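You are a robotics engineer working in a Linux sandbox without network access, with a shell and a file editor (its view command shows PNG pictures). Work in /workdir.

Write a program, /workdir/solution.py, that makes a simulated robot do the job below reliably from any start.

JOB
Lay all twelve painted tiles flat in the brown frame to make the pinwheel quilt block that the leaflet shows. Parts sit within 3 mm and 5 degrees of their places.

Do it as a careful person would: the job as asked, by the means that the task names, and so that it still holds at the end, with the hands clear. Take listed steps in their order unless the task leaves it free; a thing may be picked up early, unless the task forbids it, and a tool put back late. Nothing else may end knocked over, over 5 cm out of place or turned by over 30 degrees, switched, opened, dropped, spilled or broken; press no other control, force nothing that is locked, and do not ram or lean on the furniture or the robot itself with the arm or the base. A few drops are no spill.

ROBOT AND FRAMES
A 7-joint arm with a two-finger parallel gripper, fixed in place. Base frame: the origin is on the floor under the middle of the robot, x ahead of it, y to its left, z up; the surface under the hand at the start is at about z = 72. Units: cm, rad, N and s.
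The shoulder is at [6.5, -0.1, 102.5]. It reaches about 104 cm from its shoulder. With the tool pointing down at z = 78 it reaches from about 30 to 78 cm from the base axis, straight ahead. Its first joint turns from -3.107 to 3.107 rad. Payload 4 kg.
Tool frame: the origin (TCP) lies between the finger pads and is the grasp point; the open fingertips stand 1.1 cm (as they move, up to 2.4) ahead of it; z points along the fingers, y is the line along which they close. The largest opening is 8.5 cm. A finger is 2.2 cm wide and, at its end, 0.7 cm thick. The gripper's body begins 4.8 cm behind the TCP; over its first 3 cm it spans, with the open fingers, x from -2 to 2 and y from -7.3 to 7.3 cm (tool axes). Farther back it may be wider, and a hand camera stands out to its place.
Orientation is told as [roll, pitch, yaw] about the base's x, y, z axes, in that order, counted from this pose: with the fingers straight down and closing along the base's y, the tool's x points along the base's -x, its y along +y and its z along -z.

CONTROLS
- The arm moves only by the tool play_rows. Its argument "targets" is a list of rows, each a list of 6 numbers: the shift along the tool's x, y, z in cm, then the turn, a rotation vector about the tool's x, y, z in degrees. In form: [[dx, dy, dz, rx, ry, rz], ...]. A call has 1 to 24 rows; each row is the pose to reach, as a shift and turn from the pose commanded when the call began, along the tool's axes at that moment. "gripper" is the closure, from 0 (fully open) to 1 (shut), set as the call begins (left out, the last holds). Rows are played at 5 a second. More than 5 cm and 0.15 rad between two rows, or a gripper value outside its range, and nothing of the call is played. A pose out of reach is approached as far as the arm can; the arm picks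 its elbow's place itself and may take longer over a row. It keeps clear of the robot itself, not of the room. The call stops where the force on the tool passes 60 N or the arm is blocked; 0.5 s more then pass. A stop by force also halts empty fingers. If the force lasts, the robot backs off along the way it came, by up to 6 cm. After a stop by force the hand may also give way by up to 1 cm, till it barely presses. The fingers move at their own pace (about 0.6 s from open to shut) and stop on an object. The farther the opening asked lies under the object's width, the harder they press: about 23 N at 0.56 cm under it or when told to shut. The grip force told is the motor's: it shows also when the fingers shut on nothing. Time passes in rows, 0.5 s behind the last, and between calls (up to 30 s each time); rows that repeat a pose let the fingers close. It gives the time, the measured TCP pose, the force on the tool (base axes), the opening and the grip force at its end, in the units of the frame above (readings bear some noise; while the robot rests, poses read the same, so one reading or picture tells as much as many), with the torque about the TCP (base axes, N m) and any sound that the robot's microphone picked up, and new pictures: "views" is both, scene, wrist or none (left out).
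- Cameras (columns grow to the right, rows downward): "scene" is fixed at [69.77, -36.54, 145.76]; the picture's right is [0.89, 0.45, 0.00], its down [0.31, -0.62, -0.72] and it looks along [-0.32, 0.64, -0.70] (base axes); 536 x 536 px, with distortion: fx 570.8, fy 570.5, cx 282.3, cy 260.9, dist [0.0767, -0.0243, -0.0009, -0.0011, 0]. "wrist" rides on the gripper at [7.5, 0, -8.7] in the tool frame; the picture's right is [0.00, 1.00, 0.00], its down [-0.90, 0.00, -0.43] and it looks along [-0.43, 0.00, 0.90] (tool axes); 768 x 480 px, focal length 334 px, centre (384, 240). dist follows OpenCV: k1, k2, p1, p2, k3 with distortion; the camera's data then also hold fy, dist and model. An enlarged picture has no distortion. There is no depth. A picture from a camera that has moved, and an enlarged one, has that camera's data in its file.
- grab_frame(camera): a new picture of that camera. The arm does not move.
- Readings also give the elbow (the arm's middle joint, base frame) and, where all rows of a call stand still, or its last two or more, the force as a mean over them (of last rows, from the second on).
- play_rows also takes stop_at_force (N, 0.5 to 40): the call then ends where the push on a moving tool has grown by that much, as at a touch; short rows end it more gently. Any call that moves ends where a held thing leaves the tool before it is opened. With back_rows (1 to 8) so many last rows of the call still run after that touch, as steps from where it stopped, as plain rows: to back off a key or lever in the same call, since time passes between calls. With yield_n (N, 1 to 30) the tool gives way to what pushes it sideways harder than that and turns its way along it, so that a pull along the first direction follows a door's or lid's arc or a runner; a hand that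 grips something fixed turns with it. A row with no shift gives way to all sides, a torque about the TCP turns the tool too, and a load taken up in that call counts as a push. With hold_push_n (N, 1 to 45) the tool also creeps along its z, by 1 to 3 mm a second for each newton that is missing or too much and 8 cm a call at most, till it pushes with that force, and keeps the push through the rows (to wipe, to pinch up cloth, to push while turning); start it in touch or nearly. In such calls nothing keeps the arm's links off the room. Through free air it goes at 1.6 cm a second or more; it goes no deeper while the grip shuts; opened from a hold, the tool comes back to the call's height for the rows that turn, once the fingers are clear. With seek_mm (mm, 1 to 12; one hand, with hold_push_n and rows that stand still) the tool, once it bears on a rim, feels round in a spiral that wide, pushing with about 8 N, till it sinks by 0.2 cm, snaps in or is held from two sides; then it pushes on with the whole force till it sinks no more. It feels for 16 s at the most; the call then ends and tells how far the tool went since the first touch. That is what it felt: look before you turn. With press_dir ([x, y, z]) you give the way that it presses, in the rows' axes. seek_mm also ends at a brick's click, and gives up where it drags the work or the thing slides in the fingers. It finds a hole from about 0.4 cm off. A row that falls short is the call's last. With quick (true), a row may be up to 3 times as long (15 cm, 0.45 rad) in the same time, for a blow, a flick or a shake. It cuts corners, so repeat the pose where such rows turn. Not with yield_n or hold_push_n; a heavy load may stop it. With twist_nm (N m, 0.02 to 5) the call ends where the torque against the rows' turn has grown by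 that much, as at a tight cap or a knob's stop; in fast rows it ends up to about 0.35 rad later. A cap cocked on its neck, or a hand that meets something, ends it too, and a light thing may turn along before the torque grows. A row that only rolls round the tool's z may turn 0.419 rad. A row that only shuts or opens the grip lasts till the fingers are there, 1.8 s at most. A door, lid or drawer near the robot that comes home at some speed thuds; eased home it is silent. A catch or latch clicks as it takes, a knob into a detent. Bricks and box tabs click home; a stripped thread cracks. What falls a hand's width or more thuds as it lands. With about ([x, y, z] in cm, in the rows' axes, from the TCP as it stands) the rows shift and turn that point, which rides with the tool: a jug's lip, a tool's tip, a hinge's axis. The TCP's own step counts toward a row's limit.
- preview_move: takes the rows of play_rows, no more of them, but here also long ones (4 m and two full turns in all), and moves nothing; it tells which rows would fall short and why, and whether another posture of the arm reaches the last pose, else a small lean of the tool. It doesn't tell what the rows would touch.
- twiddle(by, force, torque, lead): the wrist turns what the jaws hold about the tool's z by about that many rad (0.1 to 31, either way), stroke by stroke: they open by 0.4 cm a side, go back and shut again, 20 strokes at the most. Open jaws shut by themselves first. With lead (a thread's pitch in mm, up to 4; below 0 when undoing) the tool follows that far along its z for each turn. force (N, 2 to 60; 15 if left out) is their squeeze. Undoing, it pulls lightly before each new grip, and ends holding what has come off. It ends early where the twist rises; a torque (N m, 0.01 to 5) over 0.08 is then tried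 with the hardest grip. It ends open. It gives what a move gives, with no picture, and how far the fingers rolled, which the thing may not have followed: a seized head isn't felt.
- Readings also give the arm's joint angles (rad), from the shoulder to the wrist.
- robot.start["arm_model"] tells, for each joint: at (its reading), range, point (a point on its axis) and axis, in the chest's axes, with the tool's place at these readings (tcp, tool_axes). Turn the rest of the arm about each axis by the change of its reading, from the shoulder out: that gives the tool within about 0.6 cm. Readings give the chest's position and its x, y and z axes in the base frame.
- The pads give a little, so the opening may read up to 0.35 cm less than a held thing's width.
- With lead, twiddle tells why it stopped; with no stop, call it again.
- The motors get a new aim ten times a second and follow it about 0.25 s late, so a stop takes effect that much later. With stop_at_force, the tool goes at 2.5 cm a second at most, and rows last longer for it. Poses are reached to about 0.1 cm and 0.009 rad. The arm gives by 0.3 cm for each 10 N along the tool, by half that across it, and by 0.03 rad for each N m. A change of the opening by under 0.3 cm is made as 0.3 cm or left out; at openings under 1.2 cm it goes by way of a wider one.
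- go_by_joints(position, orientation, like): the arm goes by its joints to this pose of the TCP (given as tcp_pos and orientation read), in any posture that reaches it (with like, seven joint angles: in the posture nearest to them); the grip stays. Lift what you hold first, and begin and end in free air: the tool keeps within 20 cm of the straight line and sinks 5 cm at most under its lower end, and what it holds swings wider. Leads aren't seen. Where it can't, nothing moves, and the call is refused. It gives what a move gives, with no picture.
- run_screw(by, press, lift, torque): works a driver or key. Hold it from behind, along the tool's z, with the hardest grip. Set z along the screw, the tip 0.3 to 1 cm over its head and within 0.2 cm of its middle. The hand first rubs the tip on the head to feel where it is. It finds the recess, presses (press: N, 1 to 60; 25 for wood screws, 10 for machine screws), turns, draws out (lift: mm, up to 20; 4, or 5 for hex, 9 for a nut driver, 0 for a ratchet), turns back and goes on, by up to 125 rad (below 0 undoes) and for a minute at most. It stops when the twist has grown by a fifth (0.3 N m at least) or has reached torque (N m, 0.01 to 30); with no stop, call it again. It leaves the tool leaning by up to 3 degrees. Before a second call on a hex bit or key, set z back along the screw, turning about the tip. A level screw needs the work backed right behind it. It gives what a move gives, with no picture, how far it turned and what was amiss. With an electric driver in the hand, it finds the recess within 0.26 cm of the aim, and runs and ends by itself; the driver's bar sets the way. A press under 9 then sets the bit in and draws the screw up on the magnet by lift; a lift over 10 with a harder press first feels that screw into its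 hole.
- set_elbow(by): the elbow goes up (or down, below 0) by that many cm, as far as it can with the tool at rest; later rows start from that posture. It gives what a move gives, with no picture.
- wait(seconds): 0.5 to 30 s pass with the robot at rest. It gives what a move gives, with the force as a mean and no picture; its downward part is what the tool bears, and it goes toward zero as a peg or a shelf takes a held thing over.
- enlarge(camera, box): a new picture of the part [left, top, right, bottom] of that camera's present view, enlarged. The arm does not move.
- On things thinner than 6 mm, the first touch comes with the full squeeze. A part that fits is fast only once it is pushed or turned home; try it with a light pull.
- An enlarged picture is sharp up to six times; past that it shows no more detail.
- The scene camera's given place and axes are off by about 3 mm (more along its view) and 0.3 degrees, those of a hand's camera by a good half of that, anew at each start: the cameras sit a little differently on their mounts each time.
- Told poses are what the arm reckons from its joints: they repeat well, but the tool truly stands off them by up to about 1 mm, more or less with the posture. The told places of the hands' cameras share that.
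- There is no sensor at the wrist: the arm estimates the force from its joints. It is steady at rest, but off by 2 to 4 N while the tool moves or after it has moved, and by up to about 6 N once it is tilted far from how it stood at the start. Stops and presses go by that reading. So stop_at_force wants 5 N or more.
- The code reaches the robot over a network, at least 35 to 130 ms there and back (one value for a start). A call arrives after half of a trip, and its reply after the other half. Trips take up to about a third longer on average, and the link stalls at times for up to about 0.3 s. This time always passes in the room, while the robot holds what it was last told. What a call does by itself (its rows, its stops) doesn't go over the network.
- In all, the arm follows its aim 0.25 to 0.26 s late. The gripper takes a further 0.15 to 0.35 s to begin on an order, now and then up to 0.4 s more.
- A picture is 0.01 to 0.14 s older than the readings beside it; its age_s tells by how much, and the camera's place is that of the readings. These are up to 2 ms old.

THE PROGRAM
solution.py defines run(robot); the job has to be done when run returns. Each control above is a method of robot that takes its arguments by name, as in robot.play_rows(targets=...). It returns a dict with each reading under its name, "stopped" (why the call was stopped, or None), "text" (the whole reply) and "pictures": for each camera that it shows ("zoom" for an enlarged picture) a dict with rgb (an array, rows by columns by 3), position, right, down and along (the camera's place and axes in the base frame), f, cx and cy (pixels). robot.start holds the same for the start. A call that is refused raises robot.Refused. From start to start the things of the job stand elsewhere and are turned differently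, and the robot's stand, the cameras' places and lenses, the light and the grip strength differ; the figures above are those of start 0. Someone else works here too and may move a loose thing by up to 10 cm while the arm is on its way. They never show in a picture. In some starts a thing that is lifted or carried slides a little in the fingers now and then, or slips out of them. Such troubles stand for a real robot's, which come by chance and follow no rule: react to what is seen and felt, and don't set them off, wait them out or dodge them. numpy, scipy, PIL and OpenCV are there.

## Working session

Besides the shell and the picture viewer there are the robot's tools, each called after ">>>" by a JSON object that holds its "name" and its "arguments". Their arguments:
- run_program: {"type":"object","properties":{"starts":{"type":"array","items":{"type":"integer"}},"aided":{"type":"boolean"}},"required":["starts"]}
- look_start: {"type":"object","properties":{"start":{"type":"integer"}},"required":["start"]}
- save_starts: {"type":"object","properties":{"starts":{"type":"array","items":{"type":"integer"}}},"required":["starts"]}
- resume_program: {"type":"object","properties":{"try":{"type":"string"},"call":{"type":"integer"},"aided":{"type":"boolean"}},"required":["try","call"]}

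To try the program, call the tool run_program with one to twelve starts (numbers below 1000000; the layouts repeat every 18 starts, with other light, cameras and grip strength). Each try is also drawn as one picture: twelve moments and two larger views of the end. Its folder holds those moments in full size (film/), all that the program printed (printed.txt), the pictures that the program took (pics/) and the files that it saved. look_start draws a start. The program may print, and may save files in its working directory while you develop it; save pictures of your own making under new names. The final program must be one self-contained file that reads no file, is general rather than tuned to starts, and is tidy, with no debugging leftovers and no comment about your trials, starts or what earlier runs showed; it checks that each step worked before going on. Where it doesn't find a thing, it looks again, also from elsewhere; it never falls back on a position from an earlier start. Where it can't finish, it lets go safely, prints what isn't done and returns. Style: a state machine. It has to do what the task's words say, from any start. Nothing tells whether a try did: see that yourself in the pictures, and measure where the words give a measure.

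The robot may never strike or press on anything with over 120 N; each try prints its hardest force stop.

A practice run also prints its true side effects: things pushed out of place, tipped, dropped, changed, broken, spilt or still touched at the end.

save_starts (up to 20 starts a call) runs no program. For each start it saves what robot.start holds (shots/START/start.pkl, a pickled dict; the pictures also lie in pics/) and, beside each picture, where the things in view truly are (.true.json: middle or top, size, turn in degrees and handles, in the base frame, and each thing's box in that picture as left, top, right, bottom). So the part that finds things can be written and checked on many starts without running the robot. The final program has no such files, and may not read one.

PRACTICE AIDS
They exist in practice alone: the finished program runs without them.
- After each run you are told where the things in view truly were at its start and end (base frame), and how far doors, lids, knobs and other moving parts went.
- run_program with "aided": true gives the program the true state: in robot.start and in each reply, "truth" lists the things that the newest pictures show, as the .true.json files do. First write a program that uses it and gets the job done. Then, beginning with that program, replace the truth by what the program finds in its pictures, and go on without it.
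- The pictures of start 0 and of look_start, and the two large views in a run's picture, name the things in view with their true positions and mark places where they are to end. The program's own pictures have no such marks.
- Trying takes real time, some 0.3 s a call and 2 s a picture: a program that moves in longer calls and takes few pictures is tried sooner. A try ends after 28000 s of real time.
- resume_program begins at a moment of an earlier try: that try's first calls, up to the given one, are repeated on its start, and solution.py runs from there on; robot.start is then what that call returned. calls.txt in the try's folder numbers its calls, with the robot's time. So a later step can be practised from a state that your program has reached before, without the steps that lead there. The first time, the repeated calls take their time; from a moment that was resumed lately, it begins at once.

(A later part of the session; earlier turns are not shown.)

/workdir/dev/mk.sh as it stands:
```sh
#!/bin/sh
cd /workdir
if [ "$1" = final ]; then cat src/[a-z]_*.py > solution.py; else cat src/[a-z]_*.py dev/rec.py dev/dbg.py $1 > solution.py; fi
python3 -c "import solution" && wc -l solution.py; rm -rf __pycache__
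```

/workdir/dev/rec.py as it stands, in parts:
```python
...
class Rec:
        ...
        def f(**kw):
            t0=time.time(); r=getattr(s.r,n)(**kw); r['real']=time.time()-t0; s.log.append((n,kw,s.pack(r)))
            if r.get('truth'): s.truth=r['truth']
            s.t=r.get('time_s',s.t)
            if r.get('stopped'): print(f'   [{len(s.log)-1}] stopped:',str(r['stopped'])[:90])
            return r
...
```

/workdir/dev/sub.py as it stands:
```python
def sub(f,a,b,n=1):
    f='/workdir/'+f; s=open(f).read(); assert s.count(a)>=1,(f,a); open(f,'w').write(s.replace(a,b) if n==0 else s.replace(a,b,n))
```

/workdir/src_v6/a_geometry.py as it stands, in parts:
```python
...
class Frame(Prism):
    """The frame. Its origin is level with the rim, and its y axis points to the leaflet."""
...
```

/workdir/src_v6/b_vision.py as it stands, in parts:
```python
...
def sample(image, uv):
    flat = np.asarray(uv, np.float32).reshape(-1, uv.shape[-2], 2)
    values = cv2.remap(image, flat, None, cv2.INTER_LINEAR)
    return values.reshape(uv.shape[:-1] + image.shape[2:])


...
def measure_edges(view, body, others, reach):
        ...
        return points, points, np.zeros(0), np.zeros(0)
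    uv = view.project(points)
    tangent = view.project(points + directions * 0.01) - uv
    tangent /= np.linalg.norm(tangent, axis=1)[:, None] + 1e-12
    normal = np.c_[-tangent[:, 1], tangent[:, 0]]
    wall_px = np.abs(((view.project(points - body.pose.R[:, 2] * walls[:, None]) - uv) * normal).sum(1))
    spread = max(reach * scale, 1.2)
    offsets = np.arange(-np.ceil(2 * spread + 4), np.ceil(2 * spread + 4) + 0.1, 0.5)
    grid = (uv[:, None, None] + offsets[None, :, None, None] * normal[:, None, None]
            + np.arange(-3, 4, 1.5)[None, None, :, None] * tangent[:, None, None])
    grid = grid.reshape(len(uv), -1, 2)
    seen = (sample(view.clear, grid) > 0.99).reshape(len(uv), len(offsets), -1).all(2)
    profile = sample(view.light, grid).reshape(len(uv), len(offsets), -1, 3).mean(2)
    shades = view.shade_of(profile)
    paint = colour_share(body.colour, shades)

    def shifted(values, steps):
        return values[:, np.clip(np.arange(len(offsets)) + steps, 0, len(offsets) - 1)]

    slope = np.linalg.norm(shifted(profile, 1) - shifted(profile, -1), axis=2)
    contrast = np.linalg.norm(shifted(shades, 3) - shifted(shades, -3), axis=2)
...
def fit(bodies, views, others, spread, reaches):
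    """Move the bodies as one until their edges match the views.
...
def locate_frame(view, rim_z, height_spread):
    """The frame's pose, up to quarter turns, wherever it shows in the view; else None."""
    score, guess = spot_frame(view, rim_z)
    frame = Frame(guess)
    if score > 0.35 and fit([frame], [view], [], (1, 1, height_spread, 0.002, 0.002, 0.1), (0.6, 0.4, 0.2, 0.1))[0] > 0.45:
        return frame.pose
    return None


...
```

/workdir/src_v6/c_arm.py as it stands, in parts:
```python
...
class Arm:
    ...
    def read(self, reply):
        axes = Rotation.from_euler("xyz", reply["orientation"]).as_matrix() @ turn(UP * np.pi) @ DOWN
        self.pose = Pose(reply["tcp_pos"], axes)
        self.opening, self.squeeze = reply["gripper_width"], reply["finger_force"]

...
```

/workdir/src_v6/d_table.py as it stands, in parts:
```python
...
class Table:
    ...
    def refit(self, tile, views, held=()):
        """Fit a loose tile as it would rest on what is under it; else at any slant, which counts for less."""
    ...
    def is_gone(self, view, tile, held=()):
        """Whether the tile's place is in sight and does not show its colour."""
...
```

```bash
cd /workdir && sed -n 1,340p src/e_job.py
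```

```text
# ---------------------------------------------------------------- the job

GRIP_DEPTH = 0.55
BACK_OFF = 4.5
HOVER_GAP = 0.25
PUSH_GAP = 0.3
TIGHT = Pose((0, -0.12, 0))
LEAST_ROOM = 0.12
CLOSE_UP = [114, 0, 654, 338]
MAX_TRIES, MAX_MENDS = 24, 6

# tool is the pose to close at, and held is the tile's pose in tool axes once it is lifted.
Grasp = namedtuple("Grasp", "cost tool opening held room")
Push = namedtuple("Push", "gain start end")


def grip_on(width, flip, pitch, roll, offset, depth):
    """The tool's pose in a tile's axes, with the fingertips' middle at a depth under the top face."""
    axes = turn((roll, 0, 0)) @ turn((0, pitch, 0)) @ turn(UP * flip) @ DOWN
    return Pose((offset, 0, -depth), axes) @ Pose(-UP * fingertip_lead(width))


class Job:
    """The state machine. Each state is a method that returns the next state, or None at the end.

    number is the slot being worked on, tile the tile, and held its pose in tool axes while it is held.
    """

    def __init__(self, robot):
        self.arm = Arm(robot)
        self.grey, self.mount = USUAL_GREY, Pose()
        self.table = None
        self.number = self.tile = self.grasp = self.held = self.push = None
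        self.clearing = False
        self.tries = Counter()

    def run(self):
        state = self.find_frame
        while state:
            try:
                state = state()
            except Stopped:
                state = self.recover

    def spent(self, key, limit):
        self.tries[key] += 1
        return self.tries[key] > limit

    # ------------------------------------------------------------ looking and moving

    @property
    def up(self):
        """The direction of the design's top, towards the leaflet."""
        return self.table.frame.pose.yaw + np.pi / 2

    def easy_facing(self):
        return self.up + np.clip(wrap(facing_of(self.arm.aim) - self.up), -1.6, 1.6)

    def look(self, box=None):
        view = View(self.arm.picture(box=box), self.grey, self.mount)
        view.blank_hand(self.arm.pose, self.arm.opening)
        if self.table:
            view.learn_grey(self.table.bare_board())
        if self.held:
            self.tile.pose = self.arm.pose @ self.held
        return view

    def look_again(self, tile):
        """Forget a loose tile and look for it from higher up, from another side each time. Returns it if found."""
        table, point = self.table, tile.middle()
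        self.rise()
        table.loose.remove(tile)
        for _ in range(3):
            self.tries["look"] += 1
            facing, aside = self.up + 1.5 * np.sin(2 * self.tries["look"]), 7 * (-1) ** self.tries["look"]
            self.travel(self.viewpoint(point, facing, 27, aside), opening=WIDE_OPEN)
            table.take_stock(self.look(), point, 20)
            found = table.nearest(tile.colour, point, 6.0)
            if found:
                break
        return found

    def tip_points(self, opening):
        """Points on the fingertips and on what they hold, in tool axes."""
        load = [Tile(self.tile.colour, self.held).corners()] if self.held else []
        return np.vstack([finger_points(opening), *load])

    def leaflet_room(self, tool, opening=6.0):
        if not (self.table and self.table.leaflet):
            return np.inf
        return self.table.leaflet.distance(tool(np.vstack([HAND_BODY, self.tip_points(opening)]))).min()

    def finger_room(self, tool, opening, tile):
        """How far the tool can sink before its fingertips meet something other than the tile."""
        return room_over(self.table.solids(tool.p, tile), tool(finger_points(opening)), 0.2).min()

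    def viewpoint(self, point, facing, height, aside=0.0):
        """A tool pose that shows a point from a height, leant about the point as far as it has to be."""
        place = Pose.level(point, facing)((0.24 * height - CAMERA[0], aside, height + CAMERA[2]))
        across = heading(self.arm.azimuth(point) - np.pi / 2)
        options = []
        for lean, spin in product(np.arange(-0.3, 0.7, 0.05), (0, -0.4, 0.4, -0.8, 0.8)):
            tool = Pose(point, turn(across * lean) @ turn(UP * spin)) @ hand_down(place - point, facing)
            trouble = max(self.arm.strain(tool) - 0.6, 0) + max(2.0 - self.leaflet_room(tool), 0)
            options.append((10 * trouble + abs(lean) + abs(spin) / 2, tool))
        return min(options, key=lambda option: option[0])[1]

    def travel(self, goal, opening=None):
        """Go from one raised pose to another, keeping in front of the leaflet."""
        ends, back, middle = (self.arm.aim, goal), heading(self.up), self.table.board.pose.p
        needed = min(1.5, *map(self.leaflet_room, ends)) - 0.1
        for limit in (np.inf, 10, 6, 2, -2):
            vias = [end.moved(-back * max((end.p - middle) @ back - limit, 0)) for end in ends]
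            if all(self.leaflet_room(pose) >= needed for pose in self.arm.way(*vias, 2.0)):
                break
        self.arm.move(*(vias if limit < np.inf else ()), goal, opening=opening)

    def raised(self, tool):
        """The pose, lifted until the fingers and what they hold pass over everything on the table."""
        lowest = tool(np.vstack([self.tip_points(0.0), self.tip_points(self.arm.opening)]))[:, 2].min()
        return tool.moved(UP * max(self.table.highest() + 2.0 - lowest, 0))

    def rise(self):
        self.arm.move(self.raised(self.arm.aim), stride=1.0)

    def stroke(self, start, end):
        """Lower the shut fingertips beside a tile, push it, draw back and rise."""
        arm = self.arm
        self.travel(self.raised(start), opening=0)
        if arm.creep(start, stride=0.4):
            arm.creep(end, stride=0.1 + norm(end.p - start.p) / 20)
            arm.move(arm.aim.moved((start.p - end.p) * 0.2 / norm(start.p - end.p)))
        self.rise()

    def measure_hold(self, view):
        """Fit the held tile and the frame to one view, so that the camera's errors cancel between them.

        Returns for each whether it matches the view.
        """
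        slides = [(0, 0), (0, 0.15), (0, -0.15), (0.8, 0), (-0.8, 0), (0, 0.35), (0, -0.35), (0, 0.6), (0, -0.6)]
        starts = [self.tile.pose @ Pose((shift, 0, 0), turn((0, pitch, 0))) for shift, pitch in slides]
        needed = max(0.88 - 0.04 * self.tries[self.number], 0.6)
        tile_seen = fit_from(self.tile, starts, [view], self.table.block(), HELD_SPREAD) > needed
        if tile_seen:
            self.held = self.arm.pose.inverse() @ self.tile.pose
        return tile_seen, self.table.refit_block(view, [self.tile])

    # ------------------------------------------------------------ planning

    def way_to_lay(self, tile, held):
        """The held pose, the right way round, if it lets the tile go straight into its slot; else None."""
        place = self.table.place(self.number)
        held = min(tile.ways(held), key=lambda way: abs(self.arm.swing(place @ way.inverse())))
        return held if self.can_lay(tile, held) else None

    def can_lay(self, tile, held):
        depth = -held.inverse()(finger_points(tile.width))[:, 2].min()
        tool = self.table.place(self.number) @ held.inverse()
        return (not self.clearing and 0.25 < depth < 0.9 and Pose(R=tool.R @ DOWN).tilt < 0.2
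                and self.arm.strain(tool) < 1 and self.leaflet_room(tool) > 1)

    def plan_grasp(self, tile):
        """The grasp that is most nearly square to the tile and that the arm and the fingers have room for."""
        width, solids = tile.width, self.table.solids(tile.pose.p, tile)
        offsets = (0, -2, 2, -4, 4) if tile.colour == "blue" else (0,)
        shapes = grid(np.arange(-6, 7) * 0.08, np.arange(-4, 5) * 0.06, offsets, (1.6, 0.8))
        oddities = np.abs(shapes - [0, 0, 0, 1.6]) @ [4, 10, 0.1, 0.5]
        best = Grasp(np.inf, None, None, None, None)
        for oddity, (pitch, roll, offset, spare) in zip(np.sort(oddities), shapes[oddities.argsort()]):
            if oddity >= best.cost:
                break
            depth = GRIP_DEPTH + 0.3 * width * abs(roll) + 0.5 * abs(pitch)
            for flip in (0, np.pi):
                tool = tile.pose @ grip_on(width, flip, pitch, roll, offset, depth)
                strain = max(self.arm.strain(tool), self.arm.strain(tool @ Pose(-UP * BACK_OFF)))
                cost = oddity + 0.6 * strain + 30 * max(strain - 1, 0)
                cost += 0.08 * abs(self.arm.swing(tool) - self.arm.swing(self.arm.aim))
                if cost >= best.cost:
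                    continue
                fingers = tool(np.vstack([finger_points(width + spare), finger_points(width + 0.2)]))
                behind = self.leaflet_room(tool, width + spare)
                room = min(behind, *(solid.distance(fingers).min() for solid in solids))
                cost += 3 * max(0.35 - room, 0) + 30 * max(LEAST_ROOM - room, 0) + 3 * max(1.2 - behind, 0)
                held = grip_on(width, flip, pitch, 0, offset, depth).inverse()
                if cost < best.cost and not self.way_to_lay(tile, held):
                    cost += 0.7
                if cost < best.cost:
                    best = Grasp(cost, tool, width + spare, held, room)
        return best

    def push_ends(self, tile, edge, facing, length):
        """The tool's poses before and after a push on a point of a tile's upper edge; None if there is no room.

        facing is the direction that the fingers come from. Near the leaflet the hand leans away from it.
        """
        arm, outward = self.arm, heading(facing)
        start = edge + outward * (THICK * max(-tile.pose.R[:, 2] @ outward, 0) + FINGER_WIDTH / 2 + PUSH_GAP)
        tips = np.linspace(start, start - outward * (PUSH_GAP + length), 4 + int(length)) + UP * 3
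        facings = sorted((facing, facing + np.pi), key=lambda angle: abs(arm.swing(hand_down(edge, angle))))
        for lean, angle in product((0, 0.35), facings):
            hand = Pose(R=turn(heading(self.up - np.pi / 2) * lean)) @ hand_down(UP * fingertip_lead(0), angle)
            depth = min(1.1, min(self.finger_room(hand.moved(tip), 0, tile) for tip in tips) - 3.15)
            ends = [hand.moved(tip - UP * (3 + depth)) for tip in tips[[0, -1]]]
            if depth > 0.35 and all(arm.strain(end) < 1 and self.leaflet_room(end, 0) > 0.5 for end in ends):
                return ends
        return None

    def plan_push(self, tile, goal, least_gain):
        """The push square to one of a tile's sides that takes it nearest to a goal, or None."""
        middle = tile.outline.mean(0)
        radius = norm(tile.outline - middle) / np.sqrt(len(tile.outline))
        best = None
        for ((a, b, _), normal), lever in product(zip(tile.rims(), tile.normals), (0, -1, 1, -2, 2, -5, 5)):
            share = ((middle - a) @ (b - a) / norm(b - a) + lever) / norm(b - a)
            point, facing = np.r_[a + share * (b - a), 0], goal.yaw + np.arctan2(normal[1], normal[0])
            outward = heading(facing)
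            length = (tile.pose(point) - goal(point)) @ outward + THICK * max(-tile.pose.R[:, 2] @ outward, 0)
            gain = length / np.hypot(1, lever / radius)
            if 0.12 < share < 0.88 and gain > (best.gain if best else least_gain):
                ends = self.push_ends(tile, tile.pose(point), facing, length)
                best = Push(gain, *ends) if ends else best
        return best

    def plan_shove(self, tile, facing, length):
        """The ends of a push from any direction through about the middle of a tile, or None."""
        rim = np.linspace(tile.top(), np.roll(tile.top(), 1, 0), 30).reshape(-1, 3)
        near, aside, _ = ((rim - tile.middle()) @ spun(facing).R).T
        for lever in (0, -1, 1):
            first = np.where(np.abs(aside - lever) < 0.9, near, -np.inf).argmax()
            edge = rim[first] + heading(facing + np.pi / 2) * (lever - aside[first])
            ends = self.push_ends(tile, edge, facing, length)
            if ends:
                break
        return ends

    def free_spot(self):
        """The held tile's pose at a free and handy spot on the board."""
        table, arm, tile = self.table, self.arm, self.tile
        shapes = [np.c_[shape, np.zeros(len(shape))] for shape in (tile.outline, rectangle(2.6, tile.width + 4))]
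        spots = [table.board.pose @ Pose.level((x, y, THICK), yaw)
                 for x, y, yaw in product(range(-36, 37, 2), np.arange(-12, 12.1, 1.5), np.arange(8) * np.pi / 4)]
        spots = [spot for spot in spots if table.beyond_board(spot(shapes[0])) < -0.2]
        outlines = [np.array([spot(shape)[:, :2] for spot in spots]) for shape in shapes]
        room = np.min([gap_between(outline, thing.footprint())
                       for outline in outlines for thing in (table.frame, *table.loose)], axis=0)

        def cost(index):
            tool = spots[index] @ self.held.inverse()
            square = spots[index] @ grip_on(tile.width, 0, 0, 0, 0, GRIP_DEPTH)
            return (3 * max(1.2 - room[index], 0) + 3 * arm.strain(tool) + max(4 - self.leaflet_room(tool), 0)
                    + 0.5 * abs(abs(arm.swing(square)) - np.pi / 2) + 0.01 * norm(tool.p - arm.aim.p)
                    + 0.1 * max(abs(norm(square.p[:2] - arm.shoulder[:2]) - 48) - 14, 0))

        return spots[min(np.argsort(-room)[:max(300, (room > 1.2).sum())], key=cost)]

    # ------------------------------------------------------------ states: getting to know the table

    def find_frame(self):
        """Go to where the scene camera shows the frame; failing that, look around with the hand."""
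        arm, rim_z = self.arm, TABLE_Z + BOARD_THICK + FRAME_HEIGHT
        if self.spent("start", 4):
            return self.give_up
        self.table, views = None, [View(arm.picture("scene"))]
        score, guess = spot_frame(views[0], rim_z)
        points = [guess.p] if score > 0.3 else []
        points += [(*(arm.shoulder + 48 * heading(angle))[:2], rim_z) for angle in (0, 0.5, 1, -0.5, -1, 1.5, -1.5)]
        for point in np.array(points):
            try:
                arm.unfold(self.viewpoint(point, arm.azimuth(point) - 1.4, 40))
            except Stopped:
                continue
            arm.move(arm.aim, opening=WIDE_OPEN)
            views.append(self.look())
            frame = locate_frame(views[-1], rim_z, 1.0)
            if frame:
                wings = grid(np.r_[-38:-18, 18:38], np.arange(-8, 9), [-FRAME_HEIGHT])
                poses = [frame.flat_at(frame.p[2]) @ spun(k * np.pi / 2) for k in range(4)]
                poses = [pose for pose in poses if pose.R[:, 1] @ (pose.p - arm.shoulder) > 0]
                self.table = Table(max(poses, key=lambda pose: sum(view.paint("grey", pose(wings))[0].sum()
                                                                   for view in views)))
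                return self.touch_floor
        return self.find_frame

    def touch_floor(self):
        """Feel the height of the frame's floor, which the camera alone cannot tell apart from its mount."""
        table, arm = self.table, self.arm
        expected = table.rim_z - RIM_HEIGHT + fingertip_lead(0)
        above = hand_down((*table.frame.pose.p[:2], expected + 3), facing_of(arm.aim))
        arm.move(above, opening=0)
        arm.move(above.moved(-UP * 2))
        touched = not arm.creep(above.moved(-UP * 4), stride=0.12)
        error = arm.pose.p[2] - expected
        arm.move(above.moved(UP * 5), stride=2.0)
        if not touched or abs(error) > 0.9:
            return self.find_frame
        self.table = Table(table.frame.pose.moved(UP * error))
        return self.calibrate_camera

    def calibrate_camera(self):
        views = []
        for facing, height in ((-1.7, 24), (-0.9, 16), (0, 24), (0.9, 16), (1.7, 24)):
            self.arm.move(self.viewpoint(self.table.frame.pose.p, self.up + facing, height), opening=WIDE_OPEN)
            views.append(self.look())
        self.grey = np.mean([view.grey for view in views], axis=0)
        mount, share = calibrate(self.table.frame, views)
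        if share < 0.85:
            return self.find_frame
        self.mount = mount
        return self.survey

    def survey(self):
        """Look along the whole board; later rounds look from other places and farther out."""
        table, views, rounds = self.table, [], self.tries["survey"]
        if self.spent("survey", 12):
            return self.give_up
        places = (-42, -24, 0, 24, 42) if rounds % 2 == 0 else (-52, -33, -13, 13, 33, 52)
        centres = [table.board.pose((x, 0, THICK)) for x in places]
        for x, centre in zip(places, centres):
            facing = self.up + (np.pi / 2 - 0.3 * (rounds // 2)) * (1 if x <= 0 else -1)
            self.travel(self.viewpoint(centre, facing, 36), opening=WIDE_OPEN)
            views.append(self.look())
        if not table.leaflet:
            fit([table.board], views, [], [3, 3, 0.01, 0.001, 0.001, 0.05], (2, 1.5, 1, 0.5, 0.3, 0.2))
            table.leaflet = spot_leaflet(views, table.frame.pose)
        for view, centre in zip(views, centres):
            table.take_stock(view, centre, 30)
        return self.verify if table.laid else self.choose

    # ------------------------------------------------------------ states: one tile

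    def choose(self):
        """Clear strays out of the frame, else fill the next slot in the leaflet's order. Upper tiles go first."""
        table = self.table
        self.number = next((number for number in range(len(DESIGN)) if number not in table.laid), None)
        if self.number is None:
            return self.report
        if self.spent(self.number, MAX_TRIES):
            return self.give_up
```

```bash
cd /workdir && sed -n 341,700p src/e_job.py
```

```text
        self.clearing = bool(table.strays())
        tiles = table.strays() or [tile for tile in table.loose if tile.colour == DESIGN[self.number].colour]
        if not tiles:
            return self.survey
        plans = [(self.plan_grasp(tile), tile) for tile in tiles if not tile.stands]
        if not plans:
            self.tile = tiles[0]
            return self.topple
        self.grasp, self.tile = min(plans, key=lambda plan: plan[0].cost - 2 * plan[1].pose.p[2])
        return self.inspect

    def inspect(self):
        """Measure the tile from one side and from just over the grasp, and end there."""
        table, last = self.table, self.tile
        facing = facing_of(self.grasp.tool)
        aside = -7 * np.sign(heading(facing + np.pi / 2) @ (last.pose.p - table.board.pose.p) or 1)
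        self.travel(self.viewpoint(last.pose.p, facing, 19, aside), opening=WIDE_OPEN)
        views = [self.look()]
        table.take_stock(views[0], last.pose.p, 16)
        self.tile = tile = table.nearest(last.colour, last.pose.p, 3.0)
        if tile is None or tile.stands:
            return self.choose
        self.grasp = self.plan_grasp(tile)
        for _ in range(3):
            self.travel(self.grasp.tool @ Pose(-UP * BACK_OFF), opening=tile.width + 2.4)
            views.append(self.look())
            if table.refit(tile, views) < max(0.75 - 0.02 * self.tries[self.number], 0.55) or table.is_gone(views[-1], tile):
                break
            before, self.grasp = self.grasp, self.plan_grasp(tile)
            change = before.tool.step_to(self.grasp.tool)
            if self.grasp.room < LEAST_ROOM / 3 or self.tries["miss"] >= 2:
                return self.shove
            if norm(change[:3]) < 1.5 and norm(change[3:]) < 0.25:
                return self.pick
        self.look_again(tile)
        return self.choose

    def topple(self):
        """Tip over a tile that stands on a side, to where it has the most room to fall."""
        table, arm = self.table, self.arm
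        self.tile = tile = self.look_again(self.tile)
        if tile is None or not tile.stands:
            return self.choose if tile else self.verify
        middle, corners = tile.middle(), tile.corners()
        peak = corners[corners[:, 2] > corners[:, 2].max() - 0.8].mean(0)
        contact = middle + 0.6 * (peak - middle) + UP * fingertip_lead(0)
        across, options = np.arctan2(tile.pose.R[1, 2], tile.pose.R[0, 2]), []
        for way, flip in product((across, across + np.pi), (0, np.pi)):
            reach = ((middle - corners) @ heading(way)).max() + FINGER_WIDTH / 2 + 2 * PUSH_GAP
            start, end = (hand_down(contact + heading(way) * step, way + flip) for step in (-reach, 0.7))
            fallen = np.vstack([tile.sole() + heading(way) * step + UP * 0.4 for step in (1, 2, 3)])
            clash = np.mean([solid.distance(fallen) < 0 for solid in table.solids(middle, tile)], axis=1).sum()
            trouble = max(arm.strain(start), arm.strain(end), 2 - self.leaflet_room(end), 2 - self.leaflet_room(start),
                          1 - self.finger_room(start, 0, tile))
            options.append((max(trouble, 0.9) + clash + 0.1 * max(table.beyond_board(fallen), 0), start, end))
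        self.stroke(*min(options, key=lambda option: option[0])[1:])
        self.look_again(tile)
        return self.verify if table.frame.distance(middle)[0] < 6 else self.choose

    def shove(self):
        """Push a tile that the fingers cannot get around to where they can: square to a side, or along the frame."""
        table, tile, here = self.table, self.tile, self.tile.pose
        underside = tile.face_points() - here.R[:, 2] * (THICK - 0.3)
        facings = np.r_[here.yaw + np.arctan2(*tile.normals.T[::-1]), self.up + np.arange(4) * np.pi / 2]
        self.tries["miss"], options = 0, []
        for facing, length in product(facings, (1.5, 3, 6, 12, 20)):
            goal = here.moved(-heading(facing) * length)
            swept = np.linspace(underside, underside + goal.p - here.p, 9)[1:].reshape(-1, 3)
            solids = {*table.solids(here.p, tile), *table.solids(goal.p, tile), table.leaflet}
            clash = max(0, *(-solid.distance(swept).min() for solid in solids))
            ends = clash < 0.45 and self.plan_shove(tile, facing, length)
            if ends:
                tile.pose = goal
                grasp, tile.pose = self.plan_grasp(tile), here
                cost = grasp.cost + 15 * clash + max(table.beyond_board(goal.p) + 2, 0) + 0.15 * length
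                if not self.clearing or grasp.room > LEAST_ROOM and clash < 0.3:
                    options.append((cost, ends, goal))
        if not options or self.clearing and self.spent(("shove", self.number), 4):
            return self.make_room
        _, ends, goal = min(options, key=lambda option: option[0])
        self.rise()
        self.stroke(*ends)
        tile.pose = goal
        return self.verify if table.frame.distance(here.p)[0] < 8 else self.choose

    def make_room(self):
        """Take out the nearest laid tile that can be gripped, to free a stray. With none, try the tight grasp."""
        table, fingers = self.table, self.grasp.tool(finger_points(self.grasp.opening))
        for number, tile in sorted(table.laid.items(), key=lambda item: item[1].distance(fingers).min()):
            grasp = self.plan_grasp(tile)
            if self.clearing and grasp.room > LEAST_ROOM:
                table.take_up(number)
                self.tile, self.grasp = tile, grasp
                return self.inspect
        self.travel(self.grasp.tool @ Pose(-UP * BACK_OFF))
        return self.pick

    def pick(self):
        arm, tile, grasp = self.arm, self.tile, self.grasp
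        arm.move(grasp.tool @ Pose(-UP * 1.8), stride=1.5, opening=grasp.opening)
        if arm.creep(grasp.tool, stride=0.3) or norm(arm.pose.p - grasp.tool.p) < 0.25:
            arm.grip(tile.width - 0.7)
            if arm.loaded and abs(arm.opening - tile.width) < 0.4:
                self.table.loose.remove(tile)
                self.held, self.tries["miss"] = grasp.held, 0
                self.rise()
                return self.carry
            arm.grip(grasp.opening)
        self.tries["miss"] += 1
        arm.move(grasp.tool @ Pose(-UP * BACK_OFF), stride=1.5)
        return self.choose

    def carry(self):
        if not self.arm.loaded:
            return self.recover
        held = self.way_to_lay(self.tile, self.held)
        if not held:
            return self.set_aside
        self.held = held
        self.travel(self.raised(self.table.place(self.number) @ held.inverse()))
        self.tries["align"] = self.tries["insert"] = 0
        return self.align

    def align(self):
        """Bring the tile just over its gap, by what one picture shows of both."""
        table, arm = self.table, self.arm
        tile_seen, frame_seen = self.measure_hold(self.look())
        if not arm.loaded:
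            return self.recover
        if not frame_seen:
            return self.refind_frame
        if not tile_seen or not self.can_lay(self.tile, self.held):
            return self.set_aside
        hover = table.roomiest(self.number).moved(UP * (THICK + HOVER_GAP)) @ self.held.inverse()
        error = arm.pose.step_to(hover)
        if norm(error[:3]) < 0.25 and norm(error[3:]) < 0.03:
            return self.insert
        if self.spent("align", 8):
            return self.set_aside
        arm.move(hover.moved(UP * max(-error[2], 0.3)), stride=1.0)
        return self.align if arm.creep(hover, stride=0.4, force=10) else self.set_aside

    def insert(self):
        """Lower the tile past its neighbours, then past the rim, as far as the fingers can follow."""
        table, arm, tile = self.table, self.arm, self.tile
        places = table.roomiest(self.number), table.roomiest(self.number, rails=True), table.aim(self.number)
        entry, low, final = (place @ self.held.inverse() for place in places)
        room = min(self.finger_room(tool.moved(UP * THICK), tile.width + 0.6, tile) for tool in (entry, low, final))
        height = max(THICK - room + 0.12, 0.1)
        if height > THICK - 0.25:
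            return self.set_aside
        halfway = max(height, THICK - 0.4)
        arm.move(entry.moved(UP * (THICK + HOVER_GAP)))
        arm.creep(entry.moved(UP * halfway), low.moved(UP * halfway), low.moved(UP * height), stride=0.15)
        seen = all(self.measure_hold(self.look()))
        if not arm.loaded:
            return self.recover
        error = tile.pose.step_to(table.aim(self.number))
        sunk = tile.top()[:, 2].max() < table.seat_z + min(height + 0.3, THICK - 0.15)
        if seen and sunk and norm(error[:2]) < 0.9 and abs(error[5]) < 0.1:
            return self.release
        self.rise()
        return self.set_aside if self.spent("insert", 2) else self.align

    def release(self):
        """Slide the tile to its aim, which also pushes back neighbours that stand in the way, and let go."""
        table, arm, tile = self.table, self.arm, self.tile
        aim = table.aim(self.number)
        slid = Pose((*aim.p[:2], tile.pose.p[2]), turn(UP * (aim.yaw - tile.pose.yaw)) @ tile.pose.R)
        arm.creep(slid @ self.held.inverse(), stride=0.1)
        arm.grip(tile.width + 0.6)
        tile.pose, self.held = aim, None
        table.laid[self.number], self.tries["mend", self.number] = tile, 0
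        self.rise()
        return self.verify

    def set_aside(self):
        """Put the tile down on a free spot of the board, to take it again squarely."""
        table, arm, tile = self.table, self.arm, self.tile
        if not arm.loaded:
            return self.recover
        self.rise()
        for _ in range(3):
            spot = self.free_spot()
            tool = spot @ self.held.inverse()
            self.travel(self.raised(tool).moved(UP * 2))
            table.take_stock(self.look(), spot.p, 14, [tile])
            shape = Tile(tile.colour, spot).footprint()
            if all(gap_between(shape, other.footprint()) > 0.4 for other in table.loose):
                break
        arm.move(tool.moved(UP * 2), stride=2.0)
        arm.creep(tool.moved(UP * max(0.1, 2.15 - self.finger_room(arm.aim, tile.width, tile))), stride=0.3)
        if not arm.loaded:
            return self.recover
        arm.grip(tile.width + 1.2)
        tile.pose, self.held = spot, None
        table.loose.append(tile)
        self.rise()
        return self.verify

    # ------------------------------------------------------------ states: checking and mending

    def verify(self):
        """Look at the frame from two places, and measure each tile in it against the frame."""
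        table, facing, views = self.table, self.easy_facing(), []
        for aside in (-6, 6):
            self.travel(self.viewpoint(table.frame.pose.p, facing, 26, aside), opening=WIDE_OPEN)
            view, frame = self.look(CLOSE_UP), Frame(table.frame.pose)
            if fit([frame], [view], table.things()[1:], BLOCK_SPREAD, FINE_REACHES)[0] < 0.6:
                return self.refind_frame
            if not views:
                table.put_frame(frame.pose.flat_at(table.rim_z))
            view.camera = table.frame.pose @ frame.pose.inverse() @ view.camera
            views.append(view)
        table.refit_laid(views)
        table.take_stock(views[-1], table.frame.pose.p, 15)
        if [number for number in range(len(DESIGN)) if number not in table.laid and table.adopt(number)]:
            table.refit_laid(views)
        return self.judge

    def judge(self):
        """Decide whether a laid tile needs a push or a press, or has to come out again.

        A full block with a tile out of place is drawn tight, by pushing the strips inward until the seams close.
        """
        table = self.table
        if table.strays() and len(table.laid) < len(DESIGN):
            return self.choose
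        full = len(table.laid) == len(DESIGN)
        if full and max(map(table.misplacement, table.laid)) < 0.7:
            return self.report
        for number, tile in sorted(table.laid.items(), key=lambda item: not table.is_raised(item[1])):
            self.number, self.tile = number, tile
            if full and tile.colour == "blue" and not table.is_raised(tile):
                self.push = self.plan_push(tile, table.place(number) @ TIGHT, 0.08)
            else:
                self.push = self.plan_push(tile, table.aim(number), 0.16)
            if (self.push or table.is_raised(tile)) and not self.spent(("mend", number), MAX_MENDS):
                pressing = not self.push or table.is_raised(tile) and self.tries["mend", number] % 3 == 2
                return self.press if pressing else self.nudge
            if table.misplacement(number) > 2:
                table.take_up(number)
                break
        return self.choose

    def nudge(self):
        table, push = self.table, self.push
        self.travel(self.raised(push.start), opening=0)
        before = table.frame.pose
        if table.refit_block(self.look()):
            shift = table.frame.pose(before.inverse()(push.start.p)) - push.start.p
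            self.stroke(push.start.moved(shift * [1, 1, 0]), push.end.moved(shift * [1, 1, 0]))
        return self.verify

    def press(self):
        """Press lightly on the raised side of a tile that is caught in its gap, and feel whether it is flat."""
        points = self.tile.face_points()
        point = points[points[:, 2] >= np.percentile(points[:, 2], 65)].mean(0)
        tool = hand_down((*point[:2], self.table.seat_z + fingertip_lead(0) + 0.05), self.easy_facing())
        self.travel(self.raised(tool), opening=0)
        self.arm.creep(tool, stride=0.25, force=10)
        if self.arm.pose.p[2] < tool.p[2] + 0.12:
            self.table.known_flat.add(self.tile)
        self.rise()
        return self.verify

    def refind_frame(self):
        """The frame is not where it was: look for it from higher up, from one side and then the other."""
        table = self.table
        if self.spent("refind", 12):
            return self.give_up
        self.rise()
        self.travel(self.viewpoint(table.frame.pose.p, self.up + (-1) ** self.tries["refind"] * 1.4, 40))
        found, yaw = locate_frame(self.look(), table.rim_z, 0.05), table.frame.pose.yaw
        if not found:
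            return self.refind_frame
        table.put_frame(Pose.level((*found.p[:2], table.rim_z), yaw + wrap(found.yaw - yaw, np.pi / 2)))
        return self.carry if self.held else self.verify

    def recover(self):
        """After a stopped move or a lost tile: get clear, and look where the tile has come to lie."""
        arm = self.arm
        if self.spent("recover", 60):
            return self.give_up
        arm.aim = arm.pose
        if not (self.table and self.table.leaflet):
            arm.move(arm.aim.moved(UP * 5))
            return self.find_frame
        arm.play([arm.aim] * 2)
        if self.held and arm.loaded:
            self.rise()
            return self.carry
        self.held = None
        point = arm.pose.flat_at(self.table.rim_z).p
        self.rise()
        self.travel(self.viewpoint(point, facing_of(arm.aim), 30), opening=WIDE_OPEN)
        self.table.take_stock(self.look(), point, 24)
        return self.verify if self.table.frame.distance(point)[0] < 14 else self.choose

    def give_up(self):
        """Lower what is held until it rests, let go and get clear."""
        arm = self.arm
        with suppress(Stopped):
            if self.held and arm.loaded:
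                drop = arm.aim(self.tip_points(arm.opening))[:, 2].min() - TABLE_Z
                arm.creep(arm.aim.moved(-UP * drop), stride=0.4)
                arm.grip(self.tile.width + 1.2)
            arm.move(arm.aim.moved(UP * 8), stride=1.5)
        return self.report

    def report(self):
        laid = self.table.laid if self.table else {}
        undone = [f"{slot.colour} tile {number + 1} is {'out of place' if number in laid else 'not laid'}"
                  for number, slot in enumerate(DESIGN) if number not in laid or self.table.misplacement(number) > 1]
        print("Not done: " + ", ".join(undone) if undone else "All twelve tiles lie in their places.")


def run(robot):
    Job(robot).run()
```

```bash
cd /workdir && dev/mk.sh final && awk 'length>120{print FILENAME": "FNR": "length}' src/*.py; python3 -m pyflakes solution.py 2>&1 | head; python3 -m pycodestyle --max-line-length=120 solution.py 2>&1 | head; cat dev/sub.py; cat dev/x_chaos.py; cat dev/sum.py
```

```text
1647 solution.py
src/b_vision.py: 366: 123
src/e_job.py: 367: 125
python3.13: No module named pyflakes
python3.13: No module named pycodestyle
def sub(f,a,b,n=1):
    f='/workdir/'+f; s=open(f).read(); assert s.count(a)>=1,(f,a); open(f,'w').write(s.replace(a,b) if n==0 else s.replace(a,b,n))
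import zlib
_carry=Job.carry
def carry(j):
    nx=_carry(j)
    if not hasattr(j,'rng'): j.rng=np.random.default_rng(zlib.crc32(j.arm.robot.start['pictures']['wrist']['rgb'].tobytes())+SEED)
    r=j.rng
    if nx==j.align and j.tries['chaos',j.number]<1 and r.random()<RATE:
        j.tries['chaos',j.number]+=1
        a=j.arm.aim; d=heading(r.uniform(0,6.3))*r.choice([.6,1.5,2.5,4,6]); sp=r.uniform(-1,1)*r.choice([.05,.5])
        g=a.moved(d,UP*sp)
        if j.arm.strain(g)<1 and j.leaflet_room(g)>1:
            j.arm.move(g); j.arm.grip(j.tile.width+1.5); print('[0] DROP%d'%j.number,_f(d,1),round(sp,2))
            return j.recover
    return nx
Job.carry=carry
SEED,RATE=2,.5
# compact summary of runs: odd events, final offsets (own measure), final offsets by the truth (if aided)
__name__='x'; exec(open('/workdir/dev/t6.py').read())
import re,os
normal={'choose>inspect','inspect>pick','pick>carry','align>align','align>insert','insert>release','verify>judge','find_frame>touch_floor','touch_floor>calibrate_camera','calibrate_camera>survey','survey>choose','judge>report','report>None'}
for run in sys.argv[1:]:
    T=open(run+'/trace.txt').read().splitlines(); ev=[]
    for l in T:
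        m=re.match(r'\[(\d+)\] (\S+)( STOPPED)?',l)
        if m and m[2] not in normal: ev.append(f'{m[1]}:{m[2]}')
        elif 'stopped:' in l and not l.strip().startswith('[7]'): ev.append(l.split()[0]+('slip' if 'left the tool' in l else 'touch' if 'as was asked' in l else l[l.index('stopped in'):][:60] if 'stopped in' in l else l))
    fin=[float(l.split()[-1]) for l in T if re.match(r'  \d+ \(',l)]
    print(os.path.basename(run),'n',len(fin),'worst %.2f'%(max(fin or [9])*.3),'|',' '.join(ev)[:1500])
```

```bash
cd /workdir && cat > dev/p13.py <<'EOF'
exec(open('/workdir/dev/sub.py').read())
sub('src/b_vision.py','''    grid = (uv[:, None, None] + offsets[None, :, None, None] * normal[:, None, None]
            + np.arange(-3, 4, 1.5)[None, None, :, None] * tangent[:, None, None])
    grid = grid.reshape(len(uv), -1, 2)
    seen = (sample(view.clear, grid) > 0.99).reshape(len(uv), len(offsets), -1).all(2)
    profile = sample(view.light, grid).reshape''','''    pixels = (uv[:, None, None] + offsets[None, :, None, None] * normal[:, None, None]
              + np.arange(-3, 4, 1.5)[None, None, :, None] * tangent[:, None, None]).reshape(len(uv), -1, 2)
    seen = (sample(view.clear, pixels) > 0.99).reshape(len(uv), len(offsets), -1).all(2)
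    profile = sample(view.light, pixels).reshape''')
sub('src/b_vision.py','''    frame = Frame(guess)
    if score > 0.35 and fit([frame], [view], [], (1, 1, height_spread, 0.002, 0.002, 0.1), (0.6, 0.4, 0.2, 0.1))[0] > 0.45:
''','''    frame, spread = Frame(guess), (1, 1, height_spread, 0.002, 0.002, 0.1)
    if score > 0.35 and fit([frame], [view], [], spread, (0.6, 0.4, 0.2, 0.1))[0] > 0.45:
''')
sub('src/e_job.py','''            if table.refit(tile, views) < max(0.75 - 0.02 * self.tries[self.number], 0.55) or table.is_gone(views[-1], tile):
''','''            needed = max(0.75 - 0.02 * self.tries[self.number], 0.55)
            if table.refit(tile, views) < needed or table.is_gone(views[-1], tile):
''')
EOF
python3 dev/p13.py && sed -i 's/SEED,RATE=2,.5/SEED,RATE=3,.4/' dev/x_chaos.py && dev/mk.sh dev/x_chaos.py && python3 - <<'EOF'
import ast,re,collections
src=''.join(open('/workdir/src/'+f).read() for f in sorted(__import__('os').listdir('/workdir/src')) if f.endswith('.py'))
t=ast.parse(src)
names=collections.Counter(re.findall(r'[A-Za-z_]\w*',src))
for n in ast.walk(t):
    if isinstance(n,(ast.FunctionDef,ast.ClassDef)) and names[n.name]<2: print('unused',n.name)
    if isinstance(n,ast.FunctionDef):
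        st={x.id for x in ast.walk(n) if isinstance(x,ast.Name) and isinstance(x.ctx,ast.Store)}
        ld={x.id for x in ast.walk(n) if isinstance(x,ast.Name) and isinstance(x.ctx,ast.Load)}
        ar={a.arg for a in n.args.args}-{'self'}
        u=(st|ar)-ld-{'_'}
        if u: print(n.name,u)
        top={x.name for x in t.body if isinstance(x,(ast.FunctionDef,ast.ClassDef))}
        if (st|ar)&top: print('shadow',n.name,(st|ar)&top)
for n in t.body:
    if isinstance(n,ast.Assign):
        for x in ast.walk(n.targets[0]):
            if isinstance(x,ast.Name) and names[x.id]<2: print('unused const',x.id)
EOF
```

```text
1789 solution.py
unused __matmul__
unused __call__
```

>>> {"name": "run_program", "arguments": {"starts": [12,13,14,15,16,17], "aided": true}}

```text
start 12: the program ran to its end; ended at 850 s after 548 calls; force stops 0; side effects: none; picture: runs/028_start12/film.png
truly, at the start (base frame, cm): border strip middle [9.3, 55.8, 73.3], turned -131.0 degrees; red triangle tile middle [35.7, 61.4, 73.3], turned 53.0 degrees; cream triangle tile middle [25.7, 34.6, 73.3], turned -173.0 degrees; border strip middle [66.3, 14.4, 73.3], turned 43.0 degrees; yellow triangle tile middle [65.6, 26.8, 73.3], turned 50.0 degrees; cream triangle tile middle [19.0, 53.4, 73.3], turned -125.0 degrees; border strip middle [73.2, 7.3, 73.2], turned 161.0 degrees; red triangle tile middle [56.9, 31.0, 73.3], turned 46.0 degrees; cream triangle tile middle [12.8, 44.6, 73.0], turned 149.0 degrees; border strip middle [13.8, 69.7, 73.3], turned 44.0 degrees; yellow triangle tile middle [30.3, 71.2, 73.3], turned 79.0 degrees; cream triangle tile middle [40.8, 16.6, 72.6], turned -180.0 degrees
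truly, at the end (base frame, cm): border strip middle [49.2, 45.2, 74.1], turned -45.0 degrees; red triangle tile middle [47.4, 40.8, 74.1], turned 45.0 degrees; cream triangle tile middle [47.4, 41.1, 74.1], turned -135.0 degrees; border strip middle [47.5, 35.0, 74.1], turned -135.0 degrees; yellow triangle tile middle [43.2, 45.3, 74.1], turned 135.0 degrees; cream triangle tile middle [43.1, 45.3, 74.1], turned -45.0 degrees; border strip middle [38.9, 47.0, 74.1], turned -135.0 degrees; red triangle tile middle [38.9, 41.1, 74.1], turned -135.0 degrees; cream triangle tile middle [43.2, 36.6, 74.1], turned 135.0 degrees; border strip middle [37.2, 36.7, 74.1], turned 135.0 degrees; yellow triangle tile middle [43.0, 36.7, 74.1], turned 45.0 degrees; cream triangle tile middle [38.9, 40.9, 74.1], turned 45.0 degrees; block frame middle [43.2, 41.0, 73.3], turned -45.0 degrees; quilt project board middle [41.7, 39.6, 72.3], turned -45.0 degrees; quilt block leaflet middle [65.4, 55.4, 85.3], turned -50.0 degrees
cpu 151 {'play_rows': 1061, 'grab_frame': 166}
All twelve tiles lie in their places.

start 13: the program ran to its end; ended at 838 s after 594 calls; force stops 0; side effects: none; picture: runs/028_start13/film.png
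truly, at the start (base frame, cm): border strip middle [52.8, 36.9, 73.3], turned 166.0 degrees; red triangle tile middle [56.1, 14.7, 73.3], turned -80.0 degrees; cream triangle tile middle [46.5, -17.7, 73.3], turned 57.0 degrees; border strip middle [47.0, -36.7, 73.3], turned -2.0 degrees; yellow triangle tile middle [55.4, -27.5, 73.3], turned 5.0 degrees; cream triangle tile middle [41.2, 24.4, 73.3], turned -170.0 degrees; border strip middle [48.0, -42.5, 73.3], turned 1.0 degrees; red triangle tile middle [63.4, -27.8, 73.1], turned 179.0 degrees; cream triangle tile middle [32.4, 1.3, 73.3], turned 8.0 degrees; border strip middle [55.8, 43.3, 73.1], turned -3.0 degrees; yellow triangle tile middle [53.4, 26.3, 73.3], turned 100.0 degrees; cream triangle tile middle [36.3, -23.2, 73.3], turned -164.0 degrees; block frame middle [49.5, -1.5, 73.3], turned -90.0 degrees; quilt project board middle [47.5, -1.5, 72.3], turned -90.0 degrees; quilt block leaflet middle [76.8, 5.8, 85.3], turned -98.0 degrees
truly, at the end (base frame, cm): border strip middle [50.8, 5.7, 74.1], turned 0.0 degrees; red triangle tile middle [46.6, 1.6, 74.1], turned 180.0 degrees; cream triangle tile middle [52.5, 1.6, 74.1], turned -90.0 degrees; border strip middle [56.8, -2.7, 74.1], turned -90.0 degrees; yellow triangle tile middle [46.4, -4.5, 74.1], turned -90.0 degrees; cream triangle tile middle [46.5, 1.5, 74.1], turned 0.0 degrees; border strip middle [48.5, -8.7, 74.1], turned 0.0 degrees; red triangle tile middle [52.5, -4.5, 74.1], turned 0.0 degrees; cream triangle tile middle [46.5, -4.6, 74.1], turned 90.0 degrees; border strip middle [42.3, -0.3, 74.1], turned -90.0 degrees; yellow triangle tile middle [52.7, 1.4, 74.1], turned 90.0 degrees; cream triangle tile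 middle [52.7, -4.5, 74.1], turned 180.0 degrees; block frame middle [49.6, -1.5, 73.3], turned -90.0 degrees; quilt project board middle [47.5, -1.5, 72.3], turned -90.0 degrees; quilt block leaflet middle [76.8, 5.8, 85.3], turned -98.0 degrees
cpu 95 {'play_rows': 1172, 'grab_frame': 160}
All twelve tiles lie in their places.

start 14: the program ran to its end; ended at 864 s after 615 calls; force stops 0; side effects: none; picture: runs/028_start14/film.png
truly, at the start (base frame, cm): border strip middle [8.7, 63.4, 73.3], turned 46.0 degrees; red triangle tile middle [29.3, 57.2, 73.3], turned -35.0 degrees; cream triangle tile middle [25.0, 28.5, 73.3], turned -163.0 degrees; border strip middle [59.2, 14.4, 73.3], turned 43.0 degrees; yellow triangle tile middle [58.6, 26.8, 73.3], turned 50.0 degrees; cream triangle tile middle [11.9, 53.4, 73.3], turned -125.0 degrees; border strip middle [68.3, 9.3, 73.2], turned -49.0 degrees; red triangle tile middle [52.8, 35.8, 73.3], turned 120.0 degrees; cream triangle tile middle [19.5, 46.6, 73.3], turned -152.0 degrees; border strip middle [1.5, 67.3, 73.3], turned 48.0 degrees; yellow triangle tile middle [20.9, 74.6, 73.3], turned 53.0 degrees; cream triangle tile middle [50.6, 18.9, 73.3], turned 11.0 degrees; block frame middle [36.1, 41.0, 73.3], turned -45.0 degrees; quilt project board middle [34.6, 39.6, 72.3], turned -45.0 degrees; quilt block leaflet middle [53.1, 60.7, 85.3], turned -42.0 degrees
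truly, at the end (base frame, cm): border strip middle [42.1, 45.3, 74.1], turned 135.0 degrees; red triangle tile middle [31.8, 41.2, 74.1], turned -135.0 degrees; cream triangle tile middle [40.4, 41.1, 74.1], turned -135.0 degrees; border strip middle [31.8, 47.1, 74.1], turned 45.0 degrees; yellow triangle tile middle [36.2, 45.3, 74.1], turned 135.0 degrees; cream triangle tile middle [36.1, 36.7, 74.1], turned 135.0 degrees; border strip middle [40.3, 35.0, 74.1], turned -135.0 degrees; red triangle tile middle [40.4, 40.9, 74.1], turned 45.0 degrees; cream triangle tile middle [31.8, 40.9, 74.1], turned 45.0 degrees; border strip middle [30.0, 36.8, 74.1], turned 135.0 degrees; yellow triangle tile middle [36.0, 36.7, 74.1], turned -45.0 degrees; cream triangle tile middle [36.1, 45.3, 74.1], turned -45.0 degrees; block frame middle [36.1, 41.0, 73.3], turned -45.0 degrees; quilt project board middle [34.6, 39.6, 72.3], turned -45.0 degrees; quilt block leaflet middle [53.1, 60.7, 85.3], turned -42.0 degrees
cpu 110 {'play_rows': 1101, 'grab_frame': 156}
All twelve tiles lie in their places.

start 15: the program ran to its end; ended at 679 s after 494 calls; force stops 0; side effects: none; picture: runs/028_start15/film.png
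truly, at the start (base frame, cm): border strip middle [59.1, 44.9, 73.3], turned 90.0 degrees; red triangle tile middle [56.1, 19.7, 73.3], turned -80.0 degrees; cream triangle tile middle [46.5, -14.0, 73.3], turned 166.0 degrees; border strip middle [55.7, -35.9, 73.3], turned 26.0 degrees; yellow triangle tile middle [48.4, -25.0, 73.3], turned 123.0 degrees; cream triangle tile middle [33.2, 30.0, 73.4], turned 2.0 degrees; border strip middle [39.7, -39.4, 73.3], turned 146.0 degrees; red triangle tile middle [55.8, -13.9, 73.3], turned -60.0 degrees; cream triangle tile middle [33.2, 19.4, 73.3], turned 81.0 degrees; border strip middle [39.5, 38.6, 73.3], turned -179.0 degrees; yellow triangle tile middle [52.8, 32.4, 73.3], turned 94.0 degrees; cream triangle tile middle [32.8, -24.7, 73.3], turned 176.0 degrees; block frame middle [49.5, 3.5, 73.3], turned -90.0 degrees; quilt project board middle [47.5, 3.5, 72.3], turned -90.0 degrees; quilt block leaflet middle [75.6, 3.7, 85.3], turned -86.0 degrees
truly, at the end (base frame, cm): border strip middle [48.3, -3.8, 74.1], turned 0.0 degrees; red triangle tile middle [46.6, 6.6, 74.1], turned -180.0 degrees; cream triangle tile middle [52.5, 6.6, 74.1], turned -90.0 degrees; border strip middle [50.8, 10.7, 74.1], turned 0.0 degrees; yellow triangle tile middle [52.6, 6.4, 74.1], turned 90.0 degrees; cream triangle tile middle [46.6, 0.4, 74.1], turned 90.0 degrees; border strip middle [42.3, 4.7, 74.1], turned -90.0 degrees; red triangle tile middle [52.5, 0.3, 74.1], turned 0.0 degrees; cream triangle tile middle [46.5, 6.5, 74.1], turned 1.0 degrees; border strip middle [56.8, 2.3, 74.1], turned -90.0 degrees; yellow triangle tile middle [46.4, 0.6, 74.1], turned -90.0 degrees; cream triangle tile middle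 [52.6, 0.5, 74.1], turned 180.0 degrees; block frame middle [49.5, 3.5, 73.3], turned -90.0 degrees; quilt project board middle [47.5, 3.5, 72.3], turned -90.0 degrees; quilt block leaflet middle [75.6, 3.7, 85.3], turned -86.0 degrees
cpu 83 {'play_rows': 872, 'grab_frame': 146}
All twelve tiles lie in their places.

start 16: the program ran to its end; ended at 644 s after 445 calls; force stops 0; side effects: none; picture: runs/028_start16/film.png
truly, at the start (base frame, cm): border strip middle [20.6, 58.2, 73.3], turned 94.0 degrees; red triangle tile middle [36.5, 62.2, 73.3], turned 84.0 degrees; cream triangle tile middle [49.2, 21.7, 73.3], turned 45.0 degrees; border strip middle [66.3, 14.4, 73.3], turned 43.0 degrees; yellow triangle tile middle [65.6, 26.8, 73.3], turned 50.0 degrees; cream triangle tile middle [13.0, 47.1, 73.3], turned -168.0 degrees; border strip middle [71.1, 11.0, 73.3], turned 46.0 degrees; red triangle tile middle [55.1, 31.3, 73.3], turned 108.0 degrees; cream triangle tile middle [29.5, 50.7, 73.3], turned 15.0 degrees; border strip middle [6.0, 61.0, 73.3], turned -133.0 degrees; yellow triangle tile middle [27.7, 68.6, 73.3], turned -146.0 degrees; cream triangle tile middle [51.8, 12.5, 73.3], turned 150.0 degrees; quilt project board middle [41.7, 39.6, 72.3], turned -45.0 degrees; block frame middle [43.1, 41.0, 73.3], turned -45.0 degrees
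truly, at the end (base frame, cm): border strip middle [37.2, 36.7, 74.1], turned 135.0 degrees; red triangle tile middle [38.9, 41.2, 74.1], turned -135.0 degrees; cream triangle tile middle [43.3, 36.7, 74.1], turned 135.0 degrees; border strip middle [47.4, 35.0, 74.1], turned 45.0 degrees; yellow triangle tile middle [43.2, 45.3, 74.1], turned 135.0 degrees; cream triangle tile middle [47.5, 41.1, 74.1], turned -135.0 degrees; border strip middle [38.9, 47.1, 74.1], turned 45.0 degrees; red triangle tile middle [47.5, 40.9, 74.1], turned 45.0 degrees; cream triangle tile middle [38.8, 40.9, 74.1], turned 45.0 degrees; border strip middle [49.2, 45.3, 74.1], turned -45.0 degrees; yellow triangle tile middle [43.0, 36.7, 74.1], turned -45.0 degrees; cream triangle tile middle [43.1, 45.4, 74.1], turned -45.0 degrees; block frame middle [43.1, 41.0, 73.3], turned -45.0 degrees; quilt project board middle [41.7, 39.6, 72.3], turned -45.0 degrees; quilt block leaflet middle [60.8, 61.2, 85.3], turned -48.0 degrees
cpu 85 {'play_rows': 770, 'grab_frame': 135}
All twelve tiles lie in their places.

start 17: the program ran to its end; ended at 729 s after 522 calls; force stops 0; side effects: none; picture: runs/028_start17/film.png
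truly, at the start (base frame, cm): border strip middle [8.7, 63.4, 73.3], turned 46.0 degrees; red triangle tile middle [27.7, 55.5, 73.3], turned 2.0 degrees; cream triangle tile middle [35.2, 18.5, 73.3], turned -107.0 degrees; border strip middle [59.2, 14.4, 73.3], turned 43.0 degrees; yellow triangle tile middle [58.6, 26.8, 73.3], turned 50.0 degrees; cream triangle tile middle [14.2, 59.2, 73.3], turned 93.0 degrees; border strip middle [67.2, 11.3, 73.3], turned -118.0 degrees; red triangle tile middle [53.4, 35.9, 73.3], turned 54.0 degrees; cream triangle tile middle [16.6, 37.7, 73.3], turned -93.0 degrees; border strip middle [1.7, 71.0, 73.0], turned 41.0 degrees; yellow triangle tile middle [20.6, 72.8, 73.3], turned -60.0 degrees; cream triangle tile middle [47.3, 21.5, 73.3], turned -97.0 degrees; block frame middle [36.1, 41.0, 73.3], turned -45.0 degrees; quilt project board middle [34.6, 39.6, 72.3], turned -45.0 degrees; quilt block leaflet middle [56.2, 59.0, 85.3], turned -41.0 degrees
truly, at the end (base frame, cm): border strip middle [42.1, 45.3, 74.1], turned 135.0 degrees; red triangle tile middle [40.3, 40.9, 74.1], turned 45.0 degrees; cream triangle tile middle [36.2, 36.7, 74.1], turned 135.0 degrees; border strip middle [30.0, 36.8, 74.1], turned 135.0 degrees; yellow triangle tile middle [36.1, 45.3, 74.1], turned 135.0 degrees; cream triangle tile middle [35.9, 45.4, 74.1], turned -45.0 degrees; border strip middle [31.8, 47.1, 74.1], turned -135.0 degrees; red triangle tile middle [31.8, 41.2, 74.1], turned -135.0 degrees; cream triangle tile middle [31.8, 41.0, 74.1], turned 45.0 degrees; border strip middle [40.3, 35.0, 74.1], turned -135.0 degrees; yellow triangle tile middle [35.9, 36.8, 74.1], turned -45.0 degrees; cream triangle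 tile middle [40.3, 41.1, 74.1], turned -135.0 degrees; block frame middle [36.1, 41.0, 73.3], turned -45.0 degrees; quilt project board middle [34.6, 39.6, 72.3], turned -45.0 degrees; quilt block leaflet middle [56.2, 59.0, 85.3], turned -41.0 degrees
cpu 89 {'play_rows': 947, 'grab_frame': 150}
All twelve tiles lie in their places.
```

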